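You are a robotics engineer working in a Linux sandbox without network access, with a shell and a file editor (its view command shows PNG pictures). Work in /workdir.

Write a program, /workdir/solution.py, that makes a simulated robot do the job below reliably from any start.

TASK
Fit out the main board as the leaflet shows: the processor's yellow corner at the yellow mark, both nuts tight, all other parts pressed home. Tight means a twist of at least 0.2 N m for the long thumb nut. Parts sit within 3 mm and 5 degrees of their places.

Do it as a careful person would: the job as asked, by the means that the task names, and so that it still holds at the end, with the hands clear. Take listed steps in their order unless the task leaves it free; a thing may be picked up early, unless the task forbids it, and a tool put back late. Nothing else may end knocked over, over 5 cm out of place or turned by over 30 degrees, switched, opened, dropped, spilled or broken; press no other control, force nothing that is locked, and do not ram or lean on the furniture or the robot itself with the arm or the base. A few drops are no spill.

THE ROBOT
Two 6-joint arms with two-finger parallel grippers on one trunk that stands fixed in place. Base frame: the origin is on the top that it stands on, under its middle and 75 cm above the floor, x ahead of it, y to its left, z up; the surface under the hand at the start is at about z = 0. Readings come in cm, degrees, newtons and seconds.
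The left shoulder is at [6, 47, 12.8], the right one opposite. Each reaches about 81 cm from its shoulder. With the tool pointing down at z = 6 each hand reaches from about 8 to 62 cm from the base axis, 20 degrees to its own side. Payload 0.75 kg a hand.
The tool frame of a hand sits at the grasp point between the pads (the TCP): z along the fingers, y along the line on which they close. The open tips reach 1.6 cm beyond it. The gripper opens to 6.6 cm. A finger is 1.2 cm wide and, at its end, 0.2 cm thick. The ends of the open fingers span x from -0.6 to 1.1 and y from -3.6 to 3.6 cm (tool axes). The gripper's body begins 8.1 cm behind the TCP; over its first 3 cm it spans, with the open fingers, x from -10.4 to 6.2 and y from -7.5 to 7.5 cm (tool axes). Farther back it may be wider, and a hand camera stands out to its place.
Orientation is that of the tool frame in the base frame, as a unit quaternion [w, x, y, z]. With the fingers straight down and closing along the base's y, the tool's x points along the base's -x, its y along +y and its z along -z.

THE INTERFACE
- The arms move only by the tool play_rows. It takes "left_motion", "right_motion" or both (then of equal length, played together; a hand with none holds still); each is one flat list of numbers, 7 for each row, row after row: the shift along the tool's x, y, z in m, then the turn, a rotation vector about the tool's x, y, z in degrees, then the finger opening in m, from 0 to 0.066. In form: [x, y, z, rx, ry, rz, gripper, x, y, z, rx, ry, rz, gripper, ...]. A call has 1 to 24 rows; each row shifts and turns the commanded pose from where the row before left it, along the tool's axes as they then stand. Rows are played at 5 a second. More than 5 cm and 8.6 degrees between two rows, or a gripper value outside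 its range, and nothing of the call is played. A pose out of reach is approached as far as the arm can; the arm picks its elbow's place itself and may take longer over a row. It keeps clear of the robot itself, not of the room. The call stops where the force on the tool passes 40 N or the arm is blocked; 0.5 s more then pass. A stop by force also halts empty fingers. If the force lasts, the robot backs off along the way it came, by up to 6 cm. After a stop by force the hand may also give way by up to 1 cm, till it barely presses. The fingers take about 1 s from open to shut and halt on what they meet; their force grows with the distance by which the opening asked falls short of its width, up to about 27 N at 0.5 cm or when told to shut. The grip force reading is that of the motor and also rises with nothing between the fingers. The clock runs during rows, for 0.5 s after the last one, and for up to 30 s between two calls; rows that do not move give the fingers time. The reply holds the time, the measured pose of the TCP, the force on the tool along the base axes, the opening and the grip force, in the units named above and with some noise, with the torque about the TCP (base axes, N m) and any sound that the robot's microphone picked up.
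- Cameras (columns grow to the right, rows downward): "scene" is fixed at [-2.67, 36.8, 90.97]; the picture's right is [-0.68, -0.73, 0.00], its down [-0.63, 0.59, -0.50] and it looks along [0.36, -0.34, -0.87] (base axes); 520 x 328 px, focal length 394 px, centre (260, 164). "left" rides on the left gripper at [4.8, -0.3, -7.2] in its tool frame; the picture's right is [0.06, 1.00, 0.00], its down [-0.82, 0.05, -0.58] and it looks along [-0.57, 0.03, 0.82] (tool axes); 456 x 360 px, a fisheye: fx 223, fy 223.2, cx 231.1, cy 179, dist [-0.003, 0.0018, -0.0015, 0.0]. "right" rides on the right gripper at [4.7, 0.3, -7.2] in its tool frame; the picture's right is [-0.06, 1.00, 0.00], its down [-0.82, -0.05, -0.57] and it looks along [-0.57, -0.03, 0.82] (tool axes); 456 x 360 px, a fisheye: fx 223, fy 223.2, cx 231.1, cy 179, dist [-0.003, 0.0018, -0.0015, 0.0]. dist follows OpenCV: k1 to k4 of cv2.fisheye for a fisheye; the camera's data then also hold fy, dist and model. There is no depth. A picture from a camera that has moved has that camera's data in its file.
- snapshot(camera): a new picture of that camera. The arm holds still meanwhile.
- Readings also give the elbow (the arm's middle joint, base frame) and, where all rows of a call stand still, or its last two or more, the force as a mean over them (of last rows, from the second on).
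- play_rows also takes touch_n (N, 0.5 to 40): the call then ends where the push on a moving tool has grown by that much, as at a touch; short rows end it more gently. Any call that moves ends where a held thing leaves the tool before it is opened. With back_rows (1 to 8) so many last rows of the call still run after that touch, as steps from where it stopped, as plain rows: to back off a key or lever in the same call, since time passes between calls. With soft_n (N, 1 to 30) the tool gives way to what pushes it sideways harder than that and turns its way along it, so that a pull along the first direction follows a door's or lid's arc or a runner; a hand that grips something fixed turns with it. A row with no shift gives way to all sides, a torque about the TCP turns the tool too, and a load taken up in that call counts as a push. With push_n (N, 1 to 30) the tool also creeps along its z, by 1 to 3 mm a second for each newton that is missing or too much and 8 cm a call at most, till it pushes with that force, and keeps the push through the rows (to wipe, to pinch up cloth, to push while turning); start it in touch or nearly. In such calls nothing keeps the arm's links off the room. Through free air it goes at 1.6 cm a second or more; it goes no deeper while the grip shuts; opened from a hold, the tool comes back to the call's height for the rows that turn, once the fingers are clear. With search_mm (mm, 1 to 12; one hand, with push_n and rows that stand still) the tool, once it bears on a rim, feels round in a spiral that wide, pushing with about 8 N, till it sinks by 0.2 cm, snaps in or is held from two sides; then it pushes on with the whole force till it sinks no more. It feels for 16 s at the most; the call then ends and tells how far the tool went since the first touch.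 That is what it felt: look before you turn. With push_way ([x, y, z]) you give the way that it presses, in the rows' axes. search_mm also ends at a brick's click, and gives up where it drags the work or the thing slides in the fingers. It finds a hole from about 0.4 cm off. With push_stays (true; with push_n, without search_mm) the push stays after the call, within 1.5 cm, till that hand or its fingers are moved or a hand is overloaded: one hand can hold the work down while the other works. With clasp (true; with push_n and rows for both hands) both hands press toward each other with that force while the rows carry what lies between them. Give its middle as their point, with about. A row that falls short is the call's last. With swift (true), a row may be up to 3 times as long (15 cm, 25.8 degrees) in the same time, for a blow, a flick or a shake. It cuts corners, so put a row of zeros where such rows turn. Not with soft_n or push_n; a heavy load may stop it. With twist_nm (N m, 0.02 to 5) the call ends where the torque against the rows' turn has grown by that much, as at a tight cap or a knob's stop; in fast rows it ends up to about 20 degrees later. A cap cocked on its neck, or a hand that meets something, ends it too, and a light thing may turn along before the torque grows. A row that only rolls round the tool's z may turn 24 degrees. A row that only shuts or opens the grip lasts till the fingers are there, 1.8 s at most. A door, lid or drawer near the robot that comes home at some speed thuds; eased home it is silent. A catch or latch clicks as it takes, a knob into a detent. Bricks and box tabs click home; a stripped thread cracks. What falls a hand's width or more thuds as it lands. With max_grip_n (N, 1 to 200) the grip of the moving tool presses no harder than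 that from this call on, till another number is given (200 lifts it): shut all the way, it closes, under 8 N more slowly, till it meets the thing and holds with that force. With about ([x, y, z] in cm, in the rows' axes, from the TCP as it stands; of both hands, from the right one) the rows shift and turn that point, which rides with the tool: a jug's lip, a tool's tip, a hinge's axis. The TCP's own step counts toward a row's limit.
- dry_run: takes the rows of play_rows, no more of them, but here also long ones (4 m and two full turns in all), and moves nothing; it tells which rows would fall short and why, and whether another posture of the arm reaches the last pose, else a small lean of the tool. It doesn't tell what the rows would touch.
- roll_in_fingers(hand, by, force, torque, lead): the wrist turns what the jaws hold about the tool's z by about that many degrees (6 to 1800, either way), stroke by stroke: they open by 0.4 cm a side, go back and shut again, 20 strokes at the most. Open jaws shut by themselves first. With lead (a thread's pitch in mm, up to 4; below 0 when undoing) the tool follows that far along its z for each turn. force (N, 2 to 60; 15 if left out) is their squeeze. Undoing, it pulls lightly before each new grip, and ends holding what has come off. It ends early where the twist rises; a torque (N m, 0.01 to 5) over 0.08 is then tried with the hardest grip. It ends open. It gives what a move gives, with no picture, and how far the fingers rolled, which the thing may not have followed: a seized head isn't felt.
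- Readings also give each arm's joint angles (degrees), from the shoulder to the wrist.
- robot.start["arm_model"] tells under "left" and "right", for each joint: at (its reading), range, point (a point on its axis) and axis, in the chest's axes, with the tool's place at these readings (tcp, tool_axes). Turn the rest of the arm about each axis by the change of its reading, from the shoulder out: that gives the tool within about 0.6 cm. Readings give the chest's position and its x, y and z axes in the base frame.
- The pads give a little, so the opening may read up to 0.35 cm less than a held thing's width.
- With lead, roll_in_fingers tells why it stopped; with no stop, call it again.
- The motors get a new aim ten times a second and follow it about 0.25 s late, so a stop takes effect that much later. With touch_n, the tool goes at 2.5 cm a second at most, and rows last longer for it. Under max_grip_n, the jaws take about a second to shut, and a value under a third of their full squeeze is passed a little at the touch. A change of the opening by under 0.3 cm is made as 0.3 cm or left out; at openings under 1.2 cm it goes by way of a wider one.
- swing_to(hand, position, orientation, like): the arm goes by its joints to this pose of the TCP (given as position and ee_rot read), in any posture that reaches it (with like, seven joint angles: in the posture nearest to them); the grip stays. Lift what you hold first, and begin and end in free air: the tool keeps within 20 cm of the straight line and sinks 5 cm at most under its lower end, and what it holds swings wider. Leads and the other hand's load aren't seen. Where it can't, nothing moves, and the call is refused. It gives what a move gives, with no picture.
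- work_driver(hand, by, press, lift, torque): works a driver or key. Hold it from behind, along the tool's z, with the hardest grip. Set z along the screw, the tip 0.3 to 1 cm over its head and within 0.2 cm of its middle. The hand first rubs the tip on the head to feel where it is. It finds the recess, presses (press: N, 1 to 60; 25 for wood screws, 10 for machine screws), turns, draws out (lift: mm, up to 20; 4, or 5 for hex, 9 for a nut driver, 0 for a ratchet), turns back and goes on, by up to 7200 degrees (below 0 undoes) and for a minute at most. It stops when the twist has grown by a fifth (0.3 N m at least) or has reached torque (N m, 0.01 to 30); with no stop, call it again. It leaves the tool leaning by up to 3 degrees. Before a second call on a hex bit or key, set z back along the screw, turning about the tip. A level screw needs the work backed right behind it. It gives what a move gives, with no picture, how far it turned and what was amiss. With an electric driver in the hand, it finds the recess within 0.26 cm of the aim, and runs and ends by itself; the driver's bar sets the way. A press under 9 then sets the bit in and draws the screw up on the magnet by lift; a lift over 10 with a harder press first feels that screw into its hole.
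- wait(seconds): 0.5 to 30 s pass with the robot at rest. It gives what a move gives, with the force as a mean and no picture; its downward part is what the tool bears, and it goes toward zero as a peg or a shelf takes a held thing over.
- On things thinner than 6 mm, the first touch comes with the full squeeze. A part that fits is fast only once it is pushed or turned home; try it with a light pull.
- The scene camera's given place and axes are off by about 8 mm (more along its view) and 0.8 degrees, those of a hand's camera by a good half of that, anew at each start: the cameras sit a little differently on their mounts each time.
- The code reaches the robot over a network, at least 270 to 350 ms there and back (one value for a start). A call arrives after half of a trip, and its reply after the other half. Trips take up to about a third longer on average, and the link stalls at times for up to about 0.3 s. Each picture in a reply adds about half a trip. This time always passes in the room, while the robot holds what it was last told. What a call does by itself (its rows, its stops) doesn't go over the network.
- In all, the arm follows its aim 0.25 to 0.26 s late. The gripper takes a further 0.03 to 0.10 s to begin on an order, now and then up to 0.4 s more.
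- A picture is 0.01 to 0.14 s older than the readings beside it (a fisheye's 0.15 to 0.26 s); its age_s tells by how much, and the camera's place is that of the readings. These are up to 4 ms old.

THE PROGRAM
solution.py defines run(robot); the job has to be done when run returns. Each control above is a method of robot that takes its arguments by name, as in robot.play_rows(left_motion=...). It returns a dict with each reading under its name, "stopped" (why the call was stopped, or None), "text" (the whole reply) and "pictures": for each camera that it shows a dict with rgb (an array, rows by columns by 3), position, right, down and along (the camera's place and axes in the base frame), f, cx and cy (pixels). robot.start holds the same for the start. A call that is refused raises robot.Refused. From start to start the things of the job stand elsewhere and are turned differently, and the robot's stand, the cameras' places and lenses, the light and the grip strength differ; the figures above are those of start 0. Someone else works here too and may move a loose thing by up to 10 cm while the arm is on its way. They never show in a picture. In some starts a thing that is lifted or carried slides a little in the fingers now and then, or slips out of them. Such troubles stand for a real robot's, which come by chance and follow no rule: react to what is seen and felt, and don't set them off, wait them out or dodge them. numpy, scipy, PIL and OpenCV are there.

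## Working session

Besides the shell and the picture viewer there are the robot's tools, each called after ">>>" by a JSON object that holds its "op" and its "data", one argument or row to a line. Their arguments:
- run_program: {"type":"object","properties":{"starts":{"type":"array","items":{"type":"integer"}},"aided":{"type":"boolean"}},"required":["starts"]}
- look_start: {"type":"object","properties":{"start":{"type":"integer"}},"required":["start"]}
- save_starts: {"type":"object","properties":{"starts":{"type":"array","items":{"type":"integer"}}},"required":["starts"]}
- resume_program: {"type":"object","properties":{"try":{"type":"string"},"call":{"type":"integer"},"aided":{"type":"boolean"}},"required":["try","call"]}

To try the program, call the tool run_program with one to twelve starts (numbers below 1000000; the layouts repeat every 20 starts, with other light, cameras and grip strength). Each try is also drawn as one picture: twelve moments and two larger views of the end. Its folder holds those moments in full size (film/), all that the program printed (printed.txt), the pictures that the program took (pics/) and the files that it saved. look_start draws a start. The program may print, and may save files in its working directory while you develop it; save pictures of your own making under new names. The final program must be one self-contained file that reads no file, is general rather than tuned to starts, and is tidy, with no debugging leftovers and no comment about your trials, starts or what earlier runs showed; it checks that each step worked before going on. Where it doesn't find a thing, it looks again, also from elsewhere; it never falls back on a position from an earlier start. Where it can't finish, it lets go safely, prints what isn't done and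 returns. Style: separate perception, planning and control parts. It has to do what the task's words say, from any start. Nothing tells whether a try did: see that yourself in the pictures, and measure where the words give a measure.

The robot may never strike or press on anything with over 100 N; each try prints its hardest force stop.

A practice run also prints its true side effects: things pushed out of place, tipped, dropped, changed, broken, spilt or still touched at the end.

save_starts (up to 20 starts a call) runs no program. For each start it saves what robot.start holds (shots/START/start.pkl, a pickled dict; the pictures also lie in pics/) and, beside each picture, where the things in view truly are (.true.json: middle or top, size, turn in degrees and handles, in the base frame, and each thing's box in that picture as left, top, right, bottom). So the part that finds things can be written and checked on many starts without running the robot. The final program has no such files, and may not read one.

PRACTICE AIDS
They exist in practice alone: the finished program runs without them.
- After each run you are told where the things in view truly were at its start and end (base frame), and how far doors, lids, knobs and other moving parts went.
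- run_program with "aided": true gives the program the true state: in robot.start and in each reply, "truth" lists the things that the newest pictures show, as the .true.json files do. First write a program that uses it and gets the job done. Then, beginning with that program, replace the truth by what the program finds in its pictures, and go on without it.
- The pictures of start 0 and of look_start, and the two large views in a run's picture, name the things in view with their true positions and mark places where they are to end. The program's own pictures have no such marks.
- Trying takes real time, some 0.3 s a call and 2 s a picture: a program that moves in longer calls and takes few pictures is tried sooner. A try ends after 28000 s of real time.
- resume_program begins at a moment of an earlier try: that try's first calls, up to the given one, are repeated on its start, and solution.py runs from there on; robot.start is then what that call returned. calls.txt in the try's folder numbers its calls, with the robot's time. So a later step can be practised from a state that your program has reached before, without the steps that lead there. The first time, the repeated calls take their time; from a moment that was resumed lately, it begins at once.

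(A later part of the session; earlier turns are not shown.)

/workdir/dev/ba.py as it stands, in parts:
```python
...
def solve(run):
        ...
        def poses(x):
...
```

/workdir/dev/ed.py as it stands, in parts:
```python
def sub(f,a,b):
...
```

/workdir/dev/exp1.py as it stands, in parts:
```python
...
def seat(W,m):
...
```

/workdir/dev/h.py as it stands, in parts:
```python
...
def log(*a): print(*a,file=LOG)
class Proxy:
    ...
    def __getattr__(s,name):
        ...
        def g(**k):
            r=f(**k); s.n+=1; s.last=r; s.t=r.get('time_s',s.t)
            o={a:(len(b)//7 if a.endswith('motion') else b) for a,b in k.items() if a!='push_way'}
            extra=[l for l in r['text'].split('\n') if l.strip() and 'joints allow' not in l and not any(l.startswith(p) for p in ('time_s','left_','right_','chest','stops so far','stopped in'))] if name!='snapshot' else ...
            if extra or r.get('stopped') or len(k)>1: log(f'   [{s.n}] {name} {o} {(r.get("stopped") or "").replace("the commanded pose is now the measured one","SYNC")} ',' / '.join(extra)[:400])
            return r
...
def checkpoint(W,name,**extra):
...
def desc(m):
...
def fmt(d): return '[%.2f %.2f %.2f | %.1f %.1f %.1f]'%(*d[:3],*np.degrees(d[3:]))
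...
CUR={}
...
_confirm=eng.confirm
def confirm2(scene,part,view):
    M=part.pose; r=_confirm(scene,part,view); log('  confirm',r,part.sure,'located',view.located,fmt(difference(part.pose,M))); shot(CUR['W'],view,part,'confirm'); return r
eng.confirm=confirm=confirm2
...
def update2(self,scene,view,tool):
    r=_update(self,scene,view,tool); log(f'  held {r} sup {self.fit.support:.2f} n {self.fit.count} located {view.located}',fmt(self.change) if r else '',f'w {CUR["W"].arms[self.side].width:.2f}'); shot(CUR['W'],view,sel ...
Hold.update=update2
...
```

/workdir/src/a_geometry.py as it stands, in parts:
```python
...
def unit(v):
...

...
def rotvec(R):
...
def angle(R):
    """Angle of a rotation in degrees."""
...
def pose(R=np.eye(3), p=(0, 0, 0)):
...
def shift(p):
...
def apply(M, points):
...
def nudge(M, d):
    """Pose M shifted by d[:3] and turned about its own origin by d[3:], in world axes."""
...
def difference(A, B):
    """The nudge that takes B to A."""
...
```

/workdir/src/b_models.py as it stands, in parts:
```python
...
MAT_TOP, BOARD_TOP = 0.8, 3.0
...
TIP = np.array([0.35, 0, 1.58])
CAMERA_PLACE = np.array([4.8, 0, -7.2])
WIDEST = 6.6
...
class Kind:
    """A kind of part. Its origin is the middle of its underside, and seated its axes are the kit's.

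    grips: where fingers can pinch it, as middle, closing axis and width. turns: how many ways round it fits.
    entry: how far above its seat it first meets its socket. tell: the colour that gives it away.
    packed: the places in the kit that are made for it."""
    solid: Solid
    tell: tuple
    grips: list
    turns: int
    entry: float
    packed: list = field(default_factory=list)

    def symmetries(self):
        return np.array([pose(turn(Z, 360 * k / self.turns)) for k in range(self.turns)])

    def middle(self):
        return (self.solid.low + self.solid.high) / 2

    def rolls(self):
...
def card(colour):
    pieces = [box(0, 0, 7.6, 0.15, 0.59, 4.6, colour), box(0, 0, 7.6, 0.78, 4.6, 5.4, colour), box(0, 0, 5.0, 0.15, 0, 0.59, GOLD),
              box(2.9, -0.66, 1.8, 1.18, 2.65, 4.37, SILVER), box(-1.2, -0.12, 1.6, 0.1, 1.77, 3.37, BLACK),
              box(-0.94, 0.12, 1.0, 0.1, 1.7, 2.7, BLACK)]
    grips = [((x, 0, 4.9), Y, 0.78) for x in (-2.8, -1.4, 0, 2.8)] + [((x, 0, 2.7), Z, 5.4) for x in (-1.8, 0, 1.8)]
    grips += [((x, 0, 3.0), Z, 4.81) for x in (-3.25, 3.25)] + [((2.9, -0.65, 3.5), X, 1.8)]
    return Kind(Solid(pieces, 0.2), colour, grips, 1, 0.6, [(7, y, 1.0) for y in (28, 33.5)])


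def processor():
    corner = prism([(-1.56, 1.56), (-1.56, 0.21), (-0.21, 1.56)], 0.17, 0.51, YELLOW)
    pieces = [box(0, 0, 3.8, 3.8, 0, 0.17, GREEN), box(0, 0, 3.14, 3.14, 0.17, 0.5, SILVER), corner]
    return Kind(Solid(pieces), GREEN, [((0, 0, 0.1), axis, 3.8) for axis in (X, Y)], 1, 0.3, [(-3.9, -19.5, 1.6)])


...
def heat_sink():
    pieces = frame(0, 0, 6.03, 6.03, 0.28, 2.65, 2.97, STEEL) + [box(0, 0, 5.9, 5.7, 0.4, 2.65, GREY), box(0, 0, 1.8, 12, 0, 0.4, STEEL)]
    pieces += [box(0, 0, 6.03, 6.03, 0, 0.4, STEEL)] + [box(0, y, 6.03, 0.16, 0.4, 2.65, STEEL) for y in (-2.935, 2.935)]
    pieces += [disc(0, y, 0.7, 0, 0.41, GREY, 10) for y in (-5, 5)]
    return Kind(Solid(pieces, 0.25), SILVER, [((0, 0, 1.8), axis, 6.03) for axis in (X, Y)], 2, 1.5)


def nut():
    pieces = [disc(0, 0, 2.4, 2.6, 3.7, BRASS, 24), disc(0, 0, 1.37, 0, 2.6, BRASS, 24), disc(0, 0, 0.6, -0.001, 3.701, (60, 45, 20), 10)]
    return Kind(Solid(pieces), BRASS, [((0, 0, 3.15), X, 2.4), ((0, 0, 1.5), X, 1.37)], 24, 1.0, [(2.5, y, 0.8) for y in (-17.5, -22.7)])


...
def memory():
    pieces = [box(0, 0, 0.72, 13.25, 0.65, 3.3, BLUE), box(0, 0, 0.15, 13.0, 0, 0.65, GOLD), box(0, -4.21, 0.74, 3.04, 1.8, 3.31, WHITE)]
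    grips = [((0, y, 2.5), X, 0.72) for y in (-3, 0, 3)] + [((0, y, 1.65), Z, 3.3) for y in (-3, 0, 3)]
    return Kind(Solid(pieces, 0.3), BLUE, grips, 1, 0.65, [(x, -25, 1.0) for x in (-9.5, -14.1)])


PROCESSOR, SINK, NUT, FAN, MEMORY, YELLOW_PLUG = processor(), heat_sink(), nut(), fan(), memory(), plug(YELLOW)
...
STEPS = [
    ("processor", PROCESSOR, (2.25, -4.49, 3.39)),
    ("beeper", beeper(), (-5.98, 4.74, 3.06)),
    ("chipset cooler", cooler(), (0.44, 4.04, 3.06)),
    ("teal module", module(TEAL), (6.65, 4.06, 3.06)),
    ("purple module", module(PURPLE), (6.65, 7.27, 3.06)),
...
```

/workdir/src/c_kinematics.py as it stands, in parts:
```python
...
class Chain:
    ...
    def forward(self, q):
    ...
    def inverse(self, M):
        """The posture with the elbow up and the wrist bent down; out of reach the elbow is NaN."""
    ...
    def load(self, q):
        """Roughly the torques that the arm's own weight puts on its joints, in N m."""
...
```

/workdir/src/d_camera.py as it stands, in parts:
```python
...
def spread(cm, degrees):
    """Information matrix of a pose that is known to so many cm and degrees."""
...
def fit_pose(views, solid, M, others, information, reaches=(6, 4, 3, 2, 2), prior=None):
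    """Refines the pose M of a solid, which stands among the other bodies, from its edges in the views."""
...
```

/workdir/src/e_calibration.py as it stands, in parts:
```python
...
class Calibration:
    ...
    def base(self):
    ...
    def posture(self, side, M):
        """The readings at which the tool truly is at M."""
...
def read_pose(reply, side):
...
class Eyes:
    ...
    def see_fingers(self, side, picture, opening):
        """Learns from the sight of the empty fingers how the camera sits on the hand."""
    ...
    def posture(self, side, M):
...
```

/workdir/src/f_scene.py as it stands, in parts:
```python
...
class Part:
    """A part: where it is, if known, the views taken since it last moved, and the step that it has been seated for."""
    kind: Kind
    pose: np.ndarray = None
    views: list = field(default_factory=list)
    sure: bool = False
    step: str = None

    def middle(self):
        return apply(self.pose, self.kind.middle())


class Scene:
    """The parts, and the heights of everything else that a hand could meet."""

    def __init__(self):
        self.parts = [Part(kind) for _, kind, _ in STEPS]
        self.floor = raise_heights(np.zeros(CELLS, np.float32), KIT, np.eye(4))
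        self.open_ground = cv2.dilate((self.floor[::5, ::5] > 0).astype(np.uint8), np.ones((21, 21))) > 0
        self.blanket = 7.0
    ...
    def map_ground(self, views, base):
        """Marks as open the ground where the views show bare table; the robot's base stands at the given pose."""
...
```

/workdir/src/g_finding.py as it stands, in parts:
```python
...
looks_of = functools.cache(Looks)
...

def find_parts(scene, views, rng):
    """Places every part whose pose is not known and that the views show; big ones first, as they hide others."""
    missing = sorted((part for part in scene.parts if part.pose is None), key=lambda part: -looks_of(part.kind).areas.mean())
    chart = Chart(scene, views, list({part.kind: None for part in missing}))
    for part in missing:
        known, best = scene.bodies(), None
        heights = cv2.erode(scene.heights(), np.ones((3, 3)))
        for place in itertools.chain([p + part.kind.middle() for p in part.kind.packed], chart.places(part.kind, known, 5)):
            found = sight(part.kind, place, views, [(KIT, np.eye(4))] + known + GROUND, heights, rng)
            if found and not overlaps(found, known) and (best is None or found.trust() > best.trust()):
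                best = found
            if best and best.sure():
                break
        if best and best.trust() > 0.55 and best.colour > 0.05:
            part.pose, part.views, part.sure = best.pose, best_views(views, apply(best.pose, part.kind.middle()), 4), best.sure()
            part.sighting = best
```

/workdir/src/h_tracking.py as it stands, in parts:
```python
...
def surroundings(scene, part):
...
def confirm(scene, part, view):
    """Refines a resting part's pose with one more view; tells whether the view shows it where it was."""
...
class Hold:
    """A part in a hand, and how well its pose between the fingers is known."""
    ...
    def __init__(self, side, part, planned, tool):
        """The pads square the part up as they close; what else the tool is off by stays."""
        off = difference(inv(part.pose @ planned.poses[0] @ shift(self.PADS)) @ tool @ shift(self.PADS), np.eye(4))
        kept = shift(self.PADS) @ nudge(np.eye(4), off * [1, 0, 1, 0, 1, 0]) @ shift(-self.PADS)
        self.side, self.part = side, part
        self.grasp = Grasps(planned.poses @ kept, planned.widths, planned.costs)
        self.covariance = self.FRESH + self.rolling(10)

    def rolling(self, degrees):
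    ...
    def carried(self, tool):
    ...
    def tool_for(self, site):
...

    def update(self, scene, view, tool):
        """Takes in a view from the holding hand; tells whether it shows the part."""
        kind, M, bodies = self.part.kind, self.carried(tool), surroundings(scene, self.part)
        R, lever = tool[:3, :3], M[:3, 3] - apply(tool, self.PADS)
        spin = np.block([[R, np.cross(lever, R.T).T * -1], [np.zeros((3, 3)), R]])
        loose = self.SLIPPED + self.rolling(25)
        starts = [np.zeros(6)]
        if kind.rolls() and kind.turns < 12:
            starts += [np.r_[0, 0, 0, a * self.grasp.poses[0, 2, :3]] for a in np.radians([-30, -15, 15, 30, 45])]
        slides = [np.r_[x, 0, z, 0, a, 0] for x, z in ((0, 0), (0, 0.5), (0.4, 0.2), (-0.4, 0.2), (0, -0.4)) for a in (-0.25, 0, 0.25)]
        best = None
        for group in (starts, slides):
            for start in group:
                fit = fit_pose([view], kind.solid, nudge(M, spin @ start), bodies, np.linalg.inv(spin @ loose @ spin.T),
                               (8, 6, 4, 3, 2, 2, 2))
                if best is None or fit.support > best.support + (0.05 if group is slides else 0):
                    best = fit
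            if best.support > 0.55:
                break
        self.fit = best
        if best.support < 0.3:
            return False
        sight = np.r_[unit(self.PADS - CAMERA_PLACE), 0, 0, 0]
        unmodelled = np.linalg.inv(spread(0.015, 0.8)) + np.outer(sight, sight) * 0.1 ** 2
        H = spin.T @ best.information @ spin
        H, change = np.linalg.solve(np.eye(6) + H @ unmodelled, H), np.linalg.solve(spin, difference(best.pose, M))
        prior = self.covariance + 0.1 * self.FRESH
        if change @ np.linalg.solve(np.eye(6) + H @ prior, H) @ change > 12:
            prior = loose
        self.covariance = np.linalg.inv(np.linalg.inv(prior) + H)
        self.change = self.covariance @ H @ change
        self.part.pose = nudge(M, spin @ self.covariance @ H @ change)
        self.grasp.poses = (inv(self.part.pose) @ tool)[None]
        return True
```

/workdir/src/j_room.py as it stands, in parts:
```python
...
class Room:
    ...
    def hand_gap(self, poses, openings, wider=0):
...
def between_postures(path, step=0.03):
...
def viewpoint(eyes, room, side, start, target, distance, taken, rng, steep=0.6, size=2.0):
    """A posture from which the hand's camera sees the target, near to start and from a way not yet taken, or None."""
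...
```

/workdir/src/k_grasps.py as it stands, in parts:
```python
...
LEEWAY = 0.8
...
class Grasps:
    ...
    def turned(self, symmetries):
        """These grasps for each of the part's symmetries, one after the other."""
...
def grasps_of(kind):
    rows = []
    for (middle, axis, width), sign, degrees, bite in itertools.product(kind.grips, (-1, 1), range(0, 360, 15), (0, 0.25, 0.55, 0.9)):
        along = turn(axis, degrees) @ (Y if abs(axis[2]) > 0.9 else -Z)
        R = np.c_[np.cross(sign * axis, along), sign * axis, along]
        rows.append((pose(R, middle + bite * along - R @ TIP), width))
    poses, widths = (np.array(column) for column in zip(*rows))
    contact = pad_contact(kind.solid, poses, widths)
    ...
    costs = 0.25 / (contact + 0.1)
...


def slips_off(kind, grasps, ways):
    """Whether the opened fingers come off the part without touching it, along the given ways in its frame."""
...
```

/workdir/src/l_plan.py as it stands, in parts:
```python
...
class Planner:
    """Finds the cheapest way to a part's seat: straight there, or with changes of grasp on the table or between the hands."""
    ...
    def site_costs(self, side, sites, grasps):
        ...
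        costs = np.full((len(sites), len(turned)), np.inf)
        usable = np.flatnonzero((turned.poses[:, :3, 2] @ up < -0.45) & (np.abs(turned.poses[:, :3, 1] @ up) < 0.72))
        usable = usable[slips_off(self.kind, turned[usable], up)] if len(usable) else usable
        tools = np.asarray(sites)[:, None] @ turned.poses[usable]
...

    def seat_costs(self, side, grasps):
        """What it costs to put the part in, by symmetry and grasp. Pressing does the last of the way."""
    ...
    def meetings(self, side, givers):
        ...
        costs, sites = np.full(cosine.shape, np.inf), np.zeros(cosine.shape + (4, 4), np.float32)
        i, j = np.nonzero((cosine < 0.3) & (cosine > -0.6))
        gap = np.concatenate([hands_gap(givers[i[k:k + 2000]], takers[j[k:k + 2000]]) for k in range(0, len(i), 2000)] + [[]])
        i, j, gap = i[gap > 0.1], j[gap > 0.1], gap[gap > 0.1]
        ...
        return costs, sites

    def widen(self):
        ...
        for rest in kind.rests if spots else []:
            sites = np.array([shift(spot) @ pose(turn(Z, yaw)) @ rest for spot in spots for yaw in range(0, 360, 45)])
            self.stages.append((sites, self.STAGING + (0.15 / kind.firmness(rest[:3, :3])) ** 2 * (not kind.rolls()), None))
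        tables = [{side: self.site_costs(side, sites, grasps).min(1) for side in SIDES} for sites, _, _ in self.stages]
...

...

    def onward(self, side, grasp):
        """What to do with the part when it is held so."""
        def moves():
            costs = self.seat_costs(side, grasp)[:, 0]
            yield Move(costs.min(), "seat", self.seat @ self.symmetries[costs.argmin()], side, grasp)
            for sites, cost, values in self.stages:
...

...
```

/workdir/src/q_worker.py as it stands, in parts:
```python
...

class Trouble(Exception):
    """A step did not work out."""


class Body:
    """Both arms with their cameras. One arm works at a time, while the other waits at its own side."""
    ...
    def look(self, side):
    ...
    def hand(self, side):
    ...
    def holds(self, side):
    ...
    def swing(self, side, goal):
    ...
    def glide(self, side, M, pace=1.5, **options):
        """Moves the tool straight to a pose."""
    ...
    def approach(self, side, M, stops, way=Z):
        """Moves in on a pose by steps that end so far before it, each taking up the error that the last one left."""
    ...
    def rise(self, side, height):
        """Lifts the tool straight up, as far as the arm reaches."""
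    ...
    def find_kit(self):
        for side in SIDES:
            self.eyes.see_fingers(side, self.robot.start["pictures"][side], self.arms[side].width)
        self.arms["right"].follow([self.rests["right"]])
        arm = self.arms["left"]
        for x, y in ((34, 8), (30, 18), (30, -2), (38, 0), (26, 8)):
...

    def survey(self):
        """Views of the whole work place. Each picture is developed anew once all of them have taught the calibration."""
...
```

```bash
cd /workdir; cat > src/p_arm.py <<'EOF'
# ======================================================================================
# Control: one arm
# ======================================================================================


class Trouble(Exception):
    """A step did not work out."""


class Arm:
    """Drives one arm through postures, allowing for the slack that friction leaves between aim and joint."""

    LEVER = np.array([50, 50, 35, 20, 20, 5])
    STIFFNESS = np.array([300, 300, 260, 100, 90, 50])

    def __init__(self, robot, side, chain):
        self.robot, self.side, self.chain = robot, side, chain
        self.read(robot.start)
        self.aim, self.bias = self.q.copy(), np.zeros(6)
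        self.opening = WIDEST

    def read(self, reply):
        self.reply = reply
        self.q = self.chain.inverse(read_pose(reply, self.side))
        self.width = reply[self.side + "_width"]
        self.force = np.array(reply[self.side + "_force"])

    def heard(self, *sounds):
        return any(sound in self.reply["text"].partition("heard")[2] for sound in sounds)

    def slack(self, q):
        return np.radians([0.1, 0.115 * self.chain.load(q)[1], 0.36, 0.1, 0.16, 0.13])

    def rows(self, aims, still):
        rows, last = [], self.chain.forward(self.aim)
        for M in self.chain.forward(np.reshape(aims, (-1, 6))):
            step, last = inv(last) @ M, M
            rows.append([*step[:3, 3] / 100, *np.degrees(rotvec(step)), self.opening / 100])
        return rows + [[0, 0, 0, 0, 0, 0, self.opening / 100]] * still

    def play(self, aims, still=1, **options):
        """Plays one row for each aim; tells whether all of them ran."""
        rows = self.rows(aims, still)
        for first in range(0, len(rows), 24):
            motion = [float(value) for row in rows[first:first + 24] for value in row]
            self.read(self.robot.play_rows(**{self.side + "_motion": motion}, **options))
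            if self.reply["stopped"] or "out of reach" in self.reply["text"]:
                self.aim = self.q.copy()
                return False
        self.aim = np.array(aims[-1]) if len(aims) else self.aim
        return True

    def follow(self, path, pace=3.5, still=1, **options):
        """Moves through the postures of a path, at no more than pace cm a row."""
        start, slack = self.q.copy(), self.slack(path[-1])
        joint, aim, way, aims = start, self.aim, np.zeros(6), []
        for q in between_postures([start] + list(path), 0.004):
            moved = np.abs(q - joint) * self.LEVER > 0.03
            way, joint = np.where(moved, np.sign(q - joint), way), np.where(moved, q, joint)
            aim = np.where(way * (q - joint) >= 0, q, joint) + way * slack + self.bias
            aims.append(np.where(way != 0, aim, self.aim))
        aims, last, chosen = between_postures([self.aim] + aims, 0.006), self.chain.forward(self.aim), []
        for k, M in enumerate(self.chain.forward(aims)[:-1]):
            if np.linalg.norm(M[:3, 3] - last[:3, 3]) > pace or angle(inv(last) @ M) > min(6.5, 3 * pace + 1):
                chosen, last = chosen + [k], M
        if not self.play(aims[chosen + [-1]], still, **options):
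            return False
        travel = np.degrees(np.abs(self.q - start))
        trust = np.where(way != 0, np.clip(0.4 + travel / 20, 0, 0.8), 0)
        self.bias += trust * np.clip(self.aim - self.q - way * slack - self.bias, -0.02, 0.02)
        return True

    def relax(self):
        """Commands the present pose outright: the arm stops bearing on anything, and its aim is known again."""
        self.aim = self.q + self.bias
        M = self.chain.forward(self.aim)
        x, y, z, w = Rotation.from_matrix(M[:3, :3]).as_quat().tolist()
        self.read(self.robot.swing_to(hand=self.side, position=M[:3, 3].tolist(), orientation=[w, x, y, z],
                                      like=self.reply[self.side + "_joint angles"]))

    def push(self, force, travel, **options):
        """Pushes straight down on something that may yield by so many cm; tells whether it snapped home.

        The soft joints would let the tool slide outward, so the push leans the other way."""
        M = self.chain.forward(self.q)
        J = (self.chain.forward(self.q + 1e-4 * np.eye(6))[:, :3, 3] - M[:3, 3]).T / 1e-4
        way = unit(J @ (-force * J[2] / 100 / self.STIFFNESS) - travel * Z) @ M[:3, :3]
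        self.play([], 4, push_n=force, push_way=way.tolist(), **options)
        snapped = self.heard("snap", "click")
        if not self.reply["stopped"]:
            self.relax()
        return snapped

    def roll(self, degrees, **options):
        """Turns what is between the fingers, stroke by stroke; gives the reply's words."""
        self.read(self.robot.roll_in_fingers(hand=self.side, by=degrees, **options))
        words, self.opening = self.reply["text"], self.width
        self.relax()
        return words
EOF
python - <<'EOF'
import sys; sys.path.insert(0,'dev')
from ed import sub
sub('q_worker.py','''class Trouble(Exception):
    """A step did not work out."""


''','')
sub('q_worker.py','''            self.eyes.see_fingers(side, self.robot.start["pictures"][side], self.arms[side].width)
''','''            self.eyes.see_fingers(side, self.robot.start["pictures"][side], self.arms[side].width)
            self.arms[side].relax()
''')
s=open('src/q_worker.py').read()
s+='''
    def close_views(self, place, count, distance):
        """Views of a place from different sides, taken by the nearer hand as far as it can."""
        views, room = [], self.room()
        sides = SIDES if apply(inv(self.eyes.calibration.base()), place)[1] > 0 else SIDES[::-1]
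        for _ in range(count):
            ways = [unit(view.pose[:3, 3] - place) for view in views]
            for side in sides:
                goal = viewpoint(self.eyes, room, side, self.arms[side].q, place, distance, ways, self.rng)
                if goal is not None:
                    self.arms[side].opening = WIDEST
                    self.travel(side, goal)
                    views.append(self.look(side))
                    break
        return views

    def locate(self, part):
        """Makes sure of where a part is: looks round its last known place, and failing that everywhere."""
        views = list(part.views)
        for attempt in range(4):
            if part.sure or (part.pose is not None and attempt > 1):
                return
            if part.place is None or (attempt == 2 and part.pose is None):
                views = self.survey()
            else:
                views += self.close_views(part.place, 2, 19 if part.pose is None else 13)
            part.pose = None
            find_parts(self.scene, [part], views, self.rng)
        if part.pose is None:
            raise Trouble("the part is not to be found")
'''
open('src/q_worker.py','w').write(s)
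sub('f_scene.py','''    """A part: where it is, if known, the views taken since it last moved, and the step that it has been seated for."""
    kind: Kind
    pose: np.ndarray = None
''','''    """A part: its pose, if known, the place to look for it, the views taken since it last moved, and the step that it has done."""
    kind: Kind
    pose: np.ndarray = None
    place: np.ndarray = None
''')
sub('f_scene.py','''        return apply(self.pose, self.kind.middle())
''','''        return apply(self.pose, self.kind.middle())

    def doubt(self):
        """Notes that the part may have moved."""
        self.place, self.views, self.sure = self.middle(), [], False

    def lose(self):
        self.doubt()
        self.place[2], self.pose = min(self.place[2], BOARD_TOP), None
''')
sub('g_finding.py','''def find_parts(scene, views, rng):
    """Places every part whose pose is not known and that the views show; big ones first, as they hide others."""
    missing = sorted((part for part in scene.parts if part.pose is None), key=lambda part: -looks_of(part.kind).areas.mean())
''','''def find_parts(scene, parts, views, rng):
    """Places those of the parts that the views show; big ones first, as they hide others."""
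    missing = sorted(parts, key=lambda part: -looks_of(part.kind).areas.mean())
''')
sub('g_finding.py','''            part.sighting = best
''','''            part.place = part.middle()
''')
s=open('src/h_tracking.py').read()
a=s.index('    def update(self')
s=s[:a]+'''    def update(self, scene, view, tool):
        """Takes in a view from the holding hand; tells whether it shows the part."""
        kind, M, bodies = self.part.kind, self.carried(tool), surroundings(scene, self.part)
        R, lever = tool[:3, :3], M[:3, 3] - apply(tool, self.PADS)
        spin = np.block([[R, np.cross(lever, R.T).T * -1], [np.zeros((3, 3)), R]])

        def best_fit(starts, covariance, reaches):
            information = np.linalg.inv(spin @ covariance @ spin.T)
            return max((fit_pose([view], kind.solid, nudge(M, spin @ start), bodies, information, reaches) for start in starts),
                       key=lambda fit: fit.support)

        prior = self.covariance + 0.3 * self.FRESH
        fit = best_fit([np.zeros(6)], prior, (5, 4, 3, 2, 2))
        if fit.support < 0.8:
            loose = self.SLIPPED + self.rolling(25)
            starts = [np.r_[x, 0, z, 0, a, 0] for x, z in ((0, 0), (0, 0.5), (0.4, 0.2), (-0.4, 0.2), (0, -0.4)) for a in (-0.25, 0, 0.25)]
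            if kind.rolls() and kind is not NUT:
                starts += [np.r_[0, 0, 0, a * self.grasp.poses[0, 2, :3]] for a in np.radians([-30, -15, 15, 30, 45])]
            slipped = best_fit(starts, loose, (8, 6, 4, 3, 2, 2, 2))
            if slipped.support > fit.support + 0.12:
                fit, prior = slipped, loose
        self.fit = fit
        if fit.support < 0.3:
            return False
        sight = np.r_[unit(self.PADS - CAMERA_PLACE), 0, 0, 0]
        unmodelled = np.linalg.inv(spread(0.015, 0.8)) + np.outer(sight, sight) * 0.1 ** 2
        H = spin.T @ fit.information @ spin
        H, change = np.linalg.solve(np.eye(6) + H @ unmodelled, H), np.linalg.solve(spin, difference(fit.pose, M))
        self.covariance = np.linalg.inv(np.linalg.inv(prior) + H)
        self.change = self.covariance @ H @ change
        self.part.pose = nudge(M, spin @ self.covariance @ H @ change)
        self.grasp.poses = (inv(self.part.pose) @ tool)[None]
        return True
'''
s=s.replace('''        self.side, self.part = side, part
''','''        self.side, self.part, self.misses = side, part, 0
''')
open('src/h_tracking.py','w').write(s)
sub('k_grasps.py','''    rows = []
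    for (middle, axis, width), sign''','''    rows, tip = [], TIP[2] * Z if kind is NUT else TIP
    for (middle, axis, width), sign''')
sub('k_grasps.py','bite * along - R @ TIP)','bite * along - R @ tip)')
sub('k_grasps.py','kind.rolls() and kind.turns < 12','kind.rolls() and kind is not NUT')
sub('l_plan.py','''        usable = np.flatnonzero((turned.poses[:, :3, 2] @ up < -0.45) & (np.abs(turned.poses[:, :3, 1] @ up) < 0.72))
''','''        askew = 0.72 if len(sites) == 1 else 0.14 if self.kind.rolls() else 0.25
        usable = np.flatnonzero((turned.poses[:, :3, 2] @ up < -0.45) & (np.abs(turned.poses[:, :3, 1] @ up) < askew))
''')
sub('l_plan.py','''for spot in spots for yaw in range(0, 360, 45)])''','''for spot in spots
                              for yaw in range(0, 360 // (kind.turns if abs(rest[2, 2]) > 0.99 else 1), 45)])''')
sub('l_plan.py','''    def onward(self, side, grasp):
        """What to do with the part when it is held so."""
        def moves():
            costs = self.seat_costs(side, grasp)[:, 0]
''','''    def onward(self, side, grasp, misses):
        """What to do with the part when it is held so, and has missed its seat so often."""
        def moves():
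            costs = self.seat_costs(side, grasp)[:, 0] + misses ** 2
''')
sub('l_plan.py','''        i, j = np.nonzero((cosine < 0.3) & (cosine > -0.6))
''','''        i, j = np.nonzero((cosine < 0.3) & (cosine > -0.6) & slips_off(self.kind, givers, -givers.poses[:, :3, 2])[:, None])
''')
EOF
cat > src/r_skills.py <<'EOF'
# ======================================================================================
# Control: handling the parts
# ======================================================================================

HOVER = 3.0


class Hands(Body):
    """Takes parts up, sets them down, hands them over and puts them in."""

    def grip(self, side, opening):
        arm = self.arms[side]
        arm.opening = opening
        arm.play([], 2)

    def close_on(self, side, part, grasp):
        tool = self.tool(side)
        self.grip(side, 0.0)
        if not -0.45 < self.arms[side].width - grasp.widths[0] < 0.25:
            self.grip(side, grasp.openings()[0])
            raise Trouble("the fingers did not meet the part as they should")
        return Hold(side, part, grasp, tool)

    def still_holds(self):
        hold = self.hold
        return self.arms[hold.side].width > max(hold.grasp.widths[0] - 0.6, 0.25)

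    def see_held(self):
        hold = self.hold
        if not self.still_holds():
            raise Trouble("the part has left the fingers")
        view = self.look(hold.side)
        return hold.update(self.scene, view, self.tool(hold.side))

    def pick(self, part, move):
        side, grasp = move.side, move.grasp
        part.pose = move.site
        target = part.pose @ grasp.poses[0]
        openings = np.minimum(grasp.widths[0] + np.array([1.8, 1.3, LEEWAY]), WIDEST)
        fits = self.room().hand_gap(np.array([target] * 3), openings, 1) > 0
        self.arms[side].opening = openings[fits.argmax() if fits.any() else -1]
        self.travel(side, self.eyes.posture(side, shift(HOVER * Z) @ target))
        view = self.look(side)
        if not confirm(self.scene, part, view):
            part.lose()
            part.views = [view]
            raise Trouble("the part is not where it was")
        if np.linalg.norm((part.pose - move.site)[:3] @ grasp.poses[0] @ [*TIP, 1]) > 0.35 or angle(inv(part.pose) @ move.site) > 8:
            return
        part.doubt()
        self.approach(side, part.pose @ grasp.poses[0], (1.3, 0.45, 0, 0))
        self.hold = self.close_on(side, part, grasp)
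        self.rise(side, HOVER)
        self.see_held()

    def let_go(self):
        hold = self.hold
        hold.part.pose = hold.carried(self.tool(hold.side))
        hold.part.doubt()
        self.grip(hold.side, hold.grasp.openings()[0])
        self.hold = None
        self.rise(hold.side, HOVER)

    def hover_over(self, site, height):
        hold = self.hold
        self.travel(hold.side, self.eyes.posture(hold.side, shift(height * Z) @ hold.tool_for(site)))
        self.see_held()

    def stage(self, move):
        hold = self.hold
        self.hover_over(move.site, 2.0)
        self.approach(hold.side, hold.tool_for(move.site), (0.7, 0.2, -0.1))
        self.let_go()
        if not confirm(self.scene, hold.part, self.look(hold.side)):
            hold.part.lose()

    def hand_over(self, move):
        hold, taker, grasp = self.hold, move.side, move.grasp
        part, giver = hold.part, hold.side
        self.travel(giver, self.eyes.posture(giver, hold.tool_for(move.site)))
        self.see_held()
        target = part.pose @ grasp.poses[0]
        back = -target[:3, 2]
        self.arms[taker].opening = min(grasp.widths[0] + 1.2, WIDEST)
        self.swing(taker, self.eyes.posture(taker, shift(7 * back) @ target))
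        self.approach(taker, target, (3.5,), back)
        view = self.look(taker)
        fit = fit_pose([view], part.kind.solid, part.pose, surroundings(self.scene, part) + [self.hand(giver)], spread(0.15, 1.5))
        part.pose = fit.pose if fit.support > 0.4 else part.pose
        self.approach(taker, part.pose @ grasp.poses[0], (1.5, 0.5, 0), back)
        self.hold = self.close_on(taker, part, grasp)
        self.grip(giver, hold.grasp.openings()[0])
        self.glide(giver, self.tool(giver) @ shift(-6 * Z))
        self.see_held()

    def height_over(self, site):
        """How far the held part's foot is above its seat."""
        return self.hold.carried(self.tool(self.hold.side))[2, 3] - site[2, 3]

    def lay_in(self, site):
        """Lowers a loose-fitting part between its guides, as far as the fingers can go."""
        hold = self.hold
        lifts = np.arange(0.05, 0.4, 0.05)
        tools = np.array([shift(lift * Z) @ hold.tool_for(site) for lift in lifts])
        lowest = lifts[np.argmax(np.r_[self.room().hand_gap(tools[:-1], hold.grasp.widths[0]), 0] >= 0)]
        for _ in range(4):
            self.approach(hold.side, hold.tool_for(site), (1.0, 0.5))
            if np.linalg.norm((hold.carried(self.tool(hold.side)) - site)[:2, 3]) < 0.08:
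                break
            self.rise(hold.side, 0.9)
        self.approach(hold.side, hold.tool_for(site), (lowest - 0.05,))

    def feel_in(self, site):
        """Feels the held part into its socket; tells whether it snapped home."""
        hold = self.hold
        kind, arm = hold.part.kind, self.arms[hold.side]
        self.approach(hold.side, hold.tool_for(site), (kind.entry + 0.6, kind.entry + 0.12))
        snapped = arm.push(9, 0.4, search_mm=4)
        if not snapped and self.height_over(site) > kind.entry - 0.22:
            hold.misses += 1
            raise Trouble("the part did not find its socket")
        for force in kind.forces:
            snapped = snapped or arm.push(force, max(self.height_over(site), 0))
        return snapped

    def screw_on(self, site):
        side = self.hold.side
        for _ in range(4):
            words = self.arms[side].roll(1800, force=15, torque=0.3, lead=1.0)
            if "twist" in words:
                break

    def put_in(self, move):
        hold, site = self.hold, move.site
        part = hold.part
        self.hover_over(site, part.kind.entry + 1.3)
        if part.kind is PROCESSOR:
            self.lay_in(site)
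        elif not self.feel_in(site) and part.kind.forces:
            hold.misses += 1
            raise Trouble("the part did not snap home")
        if part.kind is NUT:
            self.screw_on(site)
        self.let_go()
        if not confirm(self.scene, part, self.look(hold.side)):
            part.lose()
            raise Trouble("the part is not in its seat")

    def recover(self):
        """Brings the hands into free air and settles what they hold."""
        hold = self.hold
        if hold and not self.still_holds():
            hold.part.pose = hold.carried(self.tool(hold.side))
            hold.part.lose()
            self.hold = None
        for side in SIDES:
            if self.room().hand_gap(self.tool(side)[None], self.arms[side].width, 2)[0] < 1 or self.holds(side):
                self.rise(side, 2.0)
        if self.hold:
            self.see_held()
EOF
cat > src/t_job.py <<'EOF'
# ======================================================================================
# The job
# ======================================================================================


def is_seated(part, seat):
    return part.pose is not None and any(
        np.linalg.norm(part.middle() - apply(seat, part.kind.middle())) < 0.25 and angle(inv(seat @ S) @ part.pose) < 9
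        for S in part.kind.symmetries())


class Job(Hands):
    """Works through the leaflet."""

    SETBACKS = 10

    def explore(self):
        self.find_kit()
        views = self.survey()
        self.scene.map_ground(views, self.eyes.calibration.base())
        find_parts(self.scene, self.scene.parts, views, self.rng)

    def bring_home(self, part, seat, setbacks):
        planner = None
        for _ in range(10):
            if not self.hold:
                self.locate(part)
            planner = planner or Planner(self.eyes, self.scene, part, seat, lambda n: self.rng.uniform(0, 0.4 * setbacks, n))
            hold = self.hold
            move = planner.onward(hold.side, hold.grasp, hold.misses) if hold else planner.pick(part.pose)
            if move is None:
                raise Trouble("there is no way to its seat")
            if move.action == "pick":
                self.pick(part, move)
            elif move.action == "stage":
                self.stage(move)
            elif move.action == "hand over":
                self.hand_over(move)
            else:
                self.put_in(move)
                if not is_seated(part, seat):
                    raise Trouble("the part does not sit as it should")
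                return
        raise Trouble("the part does not get nearer to its seat")

    def install(self, name, kind, seat):
        """Does one step, trying again after a setback; tells whether it is done."""
        part = min((p for p in self.scene.parts if p.kind is kind and p.step is None), key=lambda p: (p.pose is None, not p.sure))
        for setbacks in range(self.SETBACKS):
            try:
                if setbacks:
                    self.recover()
                self.bring_home(part, seat, setbacks)
                part.pose, part.step = seat, name
                return True
            except Trouble as trouble:
                print(f"{name}: {trouble}")
        return False
EOF
python - <<'EOF'
import sys; sys.path.insert(0,'dev')
from ed import sub
sub('b_models.py','''    packed: the places in the kit that are made for it."""''','''    forces: the pushes to try till it snaps home. packed: the places in the kit that are made for it."""''')
sub('b_models.py','''    packed: list = field''','''    forces: tuple = (14, 20)
    packed: list = field''')
sub('b_models.py','grips, 1, 0.6, [(7','grips, 1, 0.6, (14, 20, 26, 30), [(7')
sub('b_models.py','1, 0.3, [(-3.9','1, 0.3, (), [(-3.9')
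sub('b_models.py','for axis in (X, Y)], 2, 1.5)','for axis in (X, Y)], 2, 1.5, ())')
sub('b_models.py','24, 1.0, [(2.5','24, 1.3, (), [(2.5')
sub('b_models.py','grips, 1, 0.65, [(x','grips, 1, 0.65, (14, 20, 26, 30), [(x')
s=open('dev/h.py').read()
s=s.replace("if l.strip() and 'joints allow' not in l","if l.strip() and 'joints allow' not in l and not l.startswith('stopped')").replace("or len(k)>1: log","or (len(k)>1 and name!='swing_to'): log")
s=s.replace("r=f(**k); s.n+=1;","r=f(**k); s.n+=1; s.truth=r.get('truth') or getattr(s,'truth',None);")
s=s.replace("def confirm2(","""def tr(W,part):
    T=getattr(W.robot,'truth',None)
    if not T or 'o' not in CUR: return ''
    T=T['things'] if isinstance(T,dict) else T
    c=[t for t in T if KIND.get(NAMES.get(t['name'])) is part.kind]
    if not c: return 'T-'
    t=min(c,key=lambda t:np.linalg.norm(np.array(t['centre'])-CUR['o']-part.middle())); d=part.middle()-np.array(t['centre'])+CUR['o']
    return 'T err[%.2f %.2f %.2f] yaw %d/%.0f tilt %d/%.0f'%(*d,t['yaw'],np.degrees(np.arctan2(part.pose[1,0],part.pose[0,0])),t['tilt'],np.degrees(np.arccos(min(1,part.pose[2,2]))))
START=int(os.getcwd().split('start')[-1]) if 'start' in os.getcwd() else 0
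CUR['o']=np.array([37.5,3+{4:-5,5:-5,12:-10,14:-10,17:-10,19:-10,18:10}.get(START%20,0),0])
def confirm2(""")
s=s.replace("fmt(difference(part.pose,M)));","fmt(difference(part.pose,M)),tr(CUR['W'],part));").replace("""{CUR["W"].arms[self.side].width:.2f}');""","""{CUR["W"].arms[self.side].width:.2f}',tr(CUR['W'],self.part));""")
s+='''
def wrap(cls,name,before=None,after=None):
    f=getattr(cls,name)
    def g(self,*a,**k):
        if before: before(self,*a,**k)
        r=f(self,*a,**k)
        if after: after(self,r,*a,**k)
        return r
    setattr(cls,name,g)
for _n in ('pick','stage','hand_over','put_in'): wrap(Hands,_n,lambda W,*a:(log(' >',W.robot.n,desc(a[-1])),CUR.update(site=a[-1].site,W=W)))
def _held(): W=CUR['W']; return fmt(difference(W.hold.carried(W.tool(W.hold.side)),CUR['site'])) if W.hold else ''
wrap(Arm,'push',lambda A,*a,**k:log('   push from',_held()),lambda A,r,*a,**k:log('   pushed to',_held(),r,A.force))
wrap(Arm,'roll',None,lambda A,r,*a,**k:log('   rolled to',_held(),A.force))
wrap(Body,'locate',lambda W,p:None if p.sure else log(' > locate',W.robot.n,p.place),lambda W,r,p:log('  at',p.middle().round(2),'up',p.pose[2,:3].round(2),p.sure))
SL=[]
_follow=Arm.follow
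def follow2(A,path,*a,**k):
    q0=A.q.copy(); r=_follow(A,path,*a,**k)
    if r:
        with open('follow.pkl','ab') as f: pickle.dump((A.robot.n,A.side,q0,np.array(path[-2:]),A.aim.copy(),A.q.copy(),A.bias.copy(),A.chain.load(A.q)),f)
    return r
Arm.follow=follow2
eng.print=lambda *a:log('!!',CUR['W'].robot.n,*a)
def steps(W,names=None,first=0):
    for i,(n,k,s) in enumerate(STEPS):
        if i<first or (names and i not in names): continue
        log('STEP',i,n,'call',W.robot.n,'t',W.robot.t,time.strftime('%H:%M:%S')); checkpoint(W,str(i))
        if not W.install(n,k,shift(s)):
            log('FAILED',n); break
def guarded(f):
    def run(robot):
        try: f(robot)
        except Exception: log(traceback.format_exc())
    return run
'''
open('dev/h.py','w').write(s)
EOF
cat > solution.py <<'EOF'
import sys; sys.path.insert(0,'/workdir/dev')
from h import *
@guarded
def run(robot):
    W=Job(Proxy(robot)); W.SETBACKS=4; W.explore(); log('unsure',[(NAME[p.kind],p.pose is not None) for p in W.scene.parts if not p.sure])
    steps(W,[0,9,10,11,12,13,14,15,16] if START==1 else [0,9,12,13,14,15,16])
EOF
cd dev; python -c "import h"; rm -f log.txt
```

```text
(no output)
```

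>>> {"op": "run_program", "data": {
  "starts": [1,3],
  "aided": true
}}

```text
start 1: the program ran to its end; ended at 348 s after 130 calls; force stops 2, the hardest at 40 N; side effects: none; picture: runs/018_start1/film.png
truly, at the start (base frame, cm): processor middle [33.6, -16.5, 1.9], turned -90.0 degrees; heat sink middle [49.2, -29.5, 2.3], turned 105.0 degrees; processor fan middle [37.5, -28.5, 1.6], turned -90.0 degrees; long thumb nut middle [41.1, -12.3, 1.8], turned 82.0 degrees; blue memory module middle [28.0, -22.0, 2.6], turned -90.0 degrees; long thumb nut middle [38.0, -17.3, 1.8], turned -148.0 degrees; blue memory module middle [23.4, -22.0, 2.6], turned -90.0 degrees; green network card middle [37.5, 34.5, 1.6], turned -168.0 degrees; red sound card middle [37.7, 24.8, 2.0], turned 88.0 degrees; chipset cooler middle [49.9, 25.9, 1.9], turned -124.0 degrees; black beeper middle [41.3, 18.5, 1.5], turned -23.0 degrees; orange firmware module middle [31.0, 30.4, 1.5], turned 153.0 degrees; purple security module middle [50.8, 31.8, 1.5], turned -177.0 degrees; teal flash module middle [55.0, 22.2, 0.7], turned 94.0 degrees; yellow loopback plug middle [21.2, 32.0, 1.4], turned 0.0 degrees; yellow loopback plug middle [21.5, 24.8, 1.4], turned -117.0 degrees
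truly, at the end (base frame, cm): heat sink middle [39.6, -1.1, 5.4], turned 91.0 degrees; processor fan middle [37.5, -28.5, 1.6], turned -90.0 degrees; long thumb nut middle [41.1, -12.3, 1.8], turned 82.0 degrees; blue memory module middle [28.0, -22.0, 2.6], turned -90.0 degrees; long thumb nut middle [39.4, 3.8, 6.9], turned 156.0 degrees; blue memory module middle [23.4, -22.0, 2.6], turned -90.0 degrees; green network card middle [37.5, 34.5, 1.6], turned -168.0 degrees; red sound card middle [37.7, 24.8, 2.0], turned 88.0 degrees; chipset cooler middle [49.9, 25.9, 1.9], turned -124.0 degrees; black beeper middle [41.3, 18.5, 1.5], turned -23.0 degrees; orange firmware module middle [31.0, 30.4, 1.5], turned 153.0 degrees; purple security module middle [50.8, 31.8, 1.5], turned -178.0 degrees; teal flash module middle [55.0, 22.2, 0.7], turned 94.0 degrees; yellow loopback plug middle [21.2, 32.0, 1.4], turned 0.0 degrees; yellow loopback plug middle [21.5, 24.8, 1.4], turned -117.0 degrees; white loopback plug middle [30.7, 36.2, 1.4], turned -73.0 degrees

start 3: the program ran to its end; ended at 511 s after 229 calls; force stops 0; side effects: none; picture: runs/018_start3/film.png
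truly, at the start (base frame, cm): processor middle [33.6, -16.5, 1.9], turned -90.0 degrees; heat sink middle [53.7, -27.0, 2.1], turned 129.0 degrees; processor fan middle [39.0, -32.8, 1.6], turned -95.0 degrees; long thumb nut middle [44.7, -13.5, 1.8], turned -91.0 degrees; blue memory module middle [28.0, -22.0, 2.6], turned -90.0 degrees; long thumb nut middle [43.8, -18.3, 1.8], turned 98.0 degrees; blue memory module middle [23.4, -22.0, 2.6], turned -90.0 degrees; green network card middle [44.5, 36.0, 3.7], turned -90.0 degrees; red sound card middle [53.7, 33.8, 1.2], turned 0.0 degrees; chipset cooler middle [55.1, 18.6, 1.2], turned -173.0 degrees; black beeper middle [50.5, 1.0, 1.5], turned -80.0 degrees; orange firmware module middle [47.4, 26.5, 1.5], turned -164.0 degrees; purple security module middle [36.8, 30.8, 1.5], turned -166.0 degrees; teal flash module middle [54.3, 1.7, 0.7], turned -57.0 degrees; yellow loopback plug middle [20.7, 30.9, 1.4], turned 29.0 degrees; yellow loopback plug middle [21.9, 1.2, 1.4], turned 48.0 degrees
truly, at the end (base frame, cm): heat sink middle [39.8, -1.4, 5.4], turned -90.0 degrees; processor fan middle [39.8, -1.4, 7.3], turned 90.0 degrees; long thumb nut middle [44.7, -13.5, 1.8], turned -91.0 degrees; blue memory module middle [32.8, -1.5, 4.8], turned -90.0 degrees; long thumb nut middle [43.8, -18.3, 1.8], turned 98.0 degrees; blue memory module middle [30.0, -1.5, 4.8], turned -90.0 degrees; green network card middle [44.5, 36.0, 3.7], turned -90.0 degrees; red sound card middle [34.1, 9.8, 6.0], turned -90.0 degrees; chipset cooler middle [55.1, 18.6, 1.2], turned -173.0 degrees; black beeper middle [50.5, 0.9, 1.5], turned -80.0 degrees; orange firmware module middle [47.5, 26.5, 1.5], turned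 -164.0 degrees; purple security module middle [36.8, 30.8, 1.5], turned -166.0 degrees; teal flash module middle [54.3, 1.7, 0.7], turned -57.0 degrees; yellow loopback plug middle [20.7, 30.9, 1.4], turned 29.0 degrees; yellow loopback plug middle [21.9, 1.2, 1.4], turned 49.0 degrees; white loopback plug middle [24.0, 13.8, 1.4], turned -95.0 degrees
```

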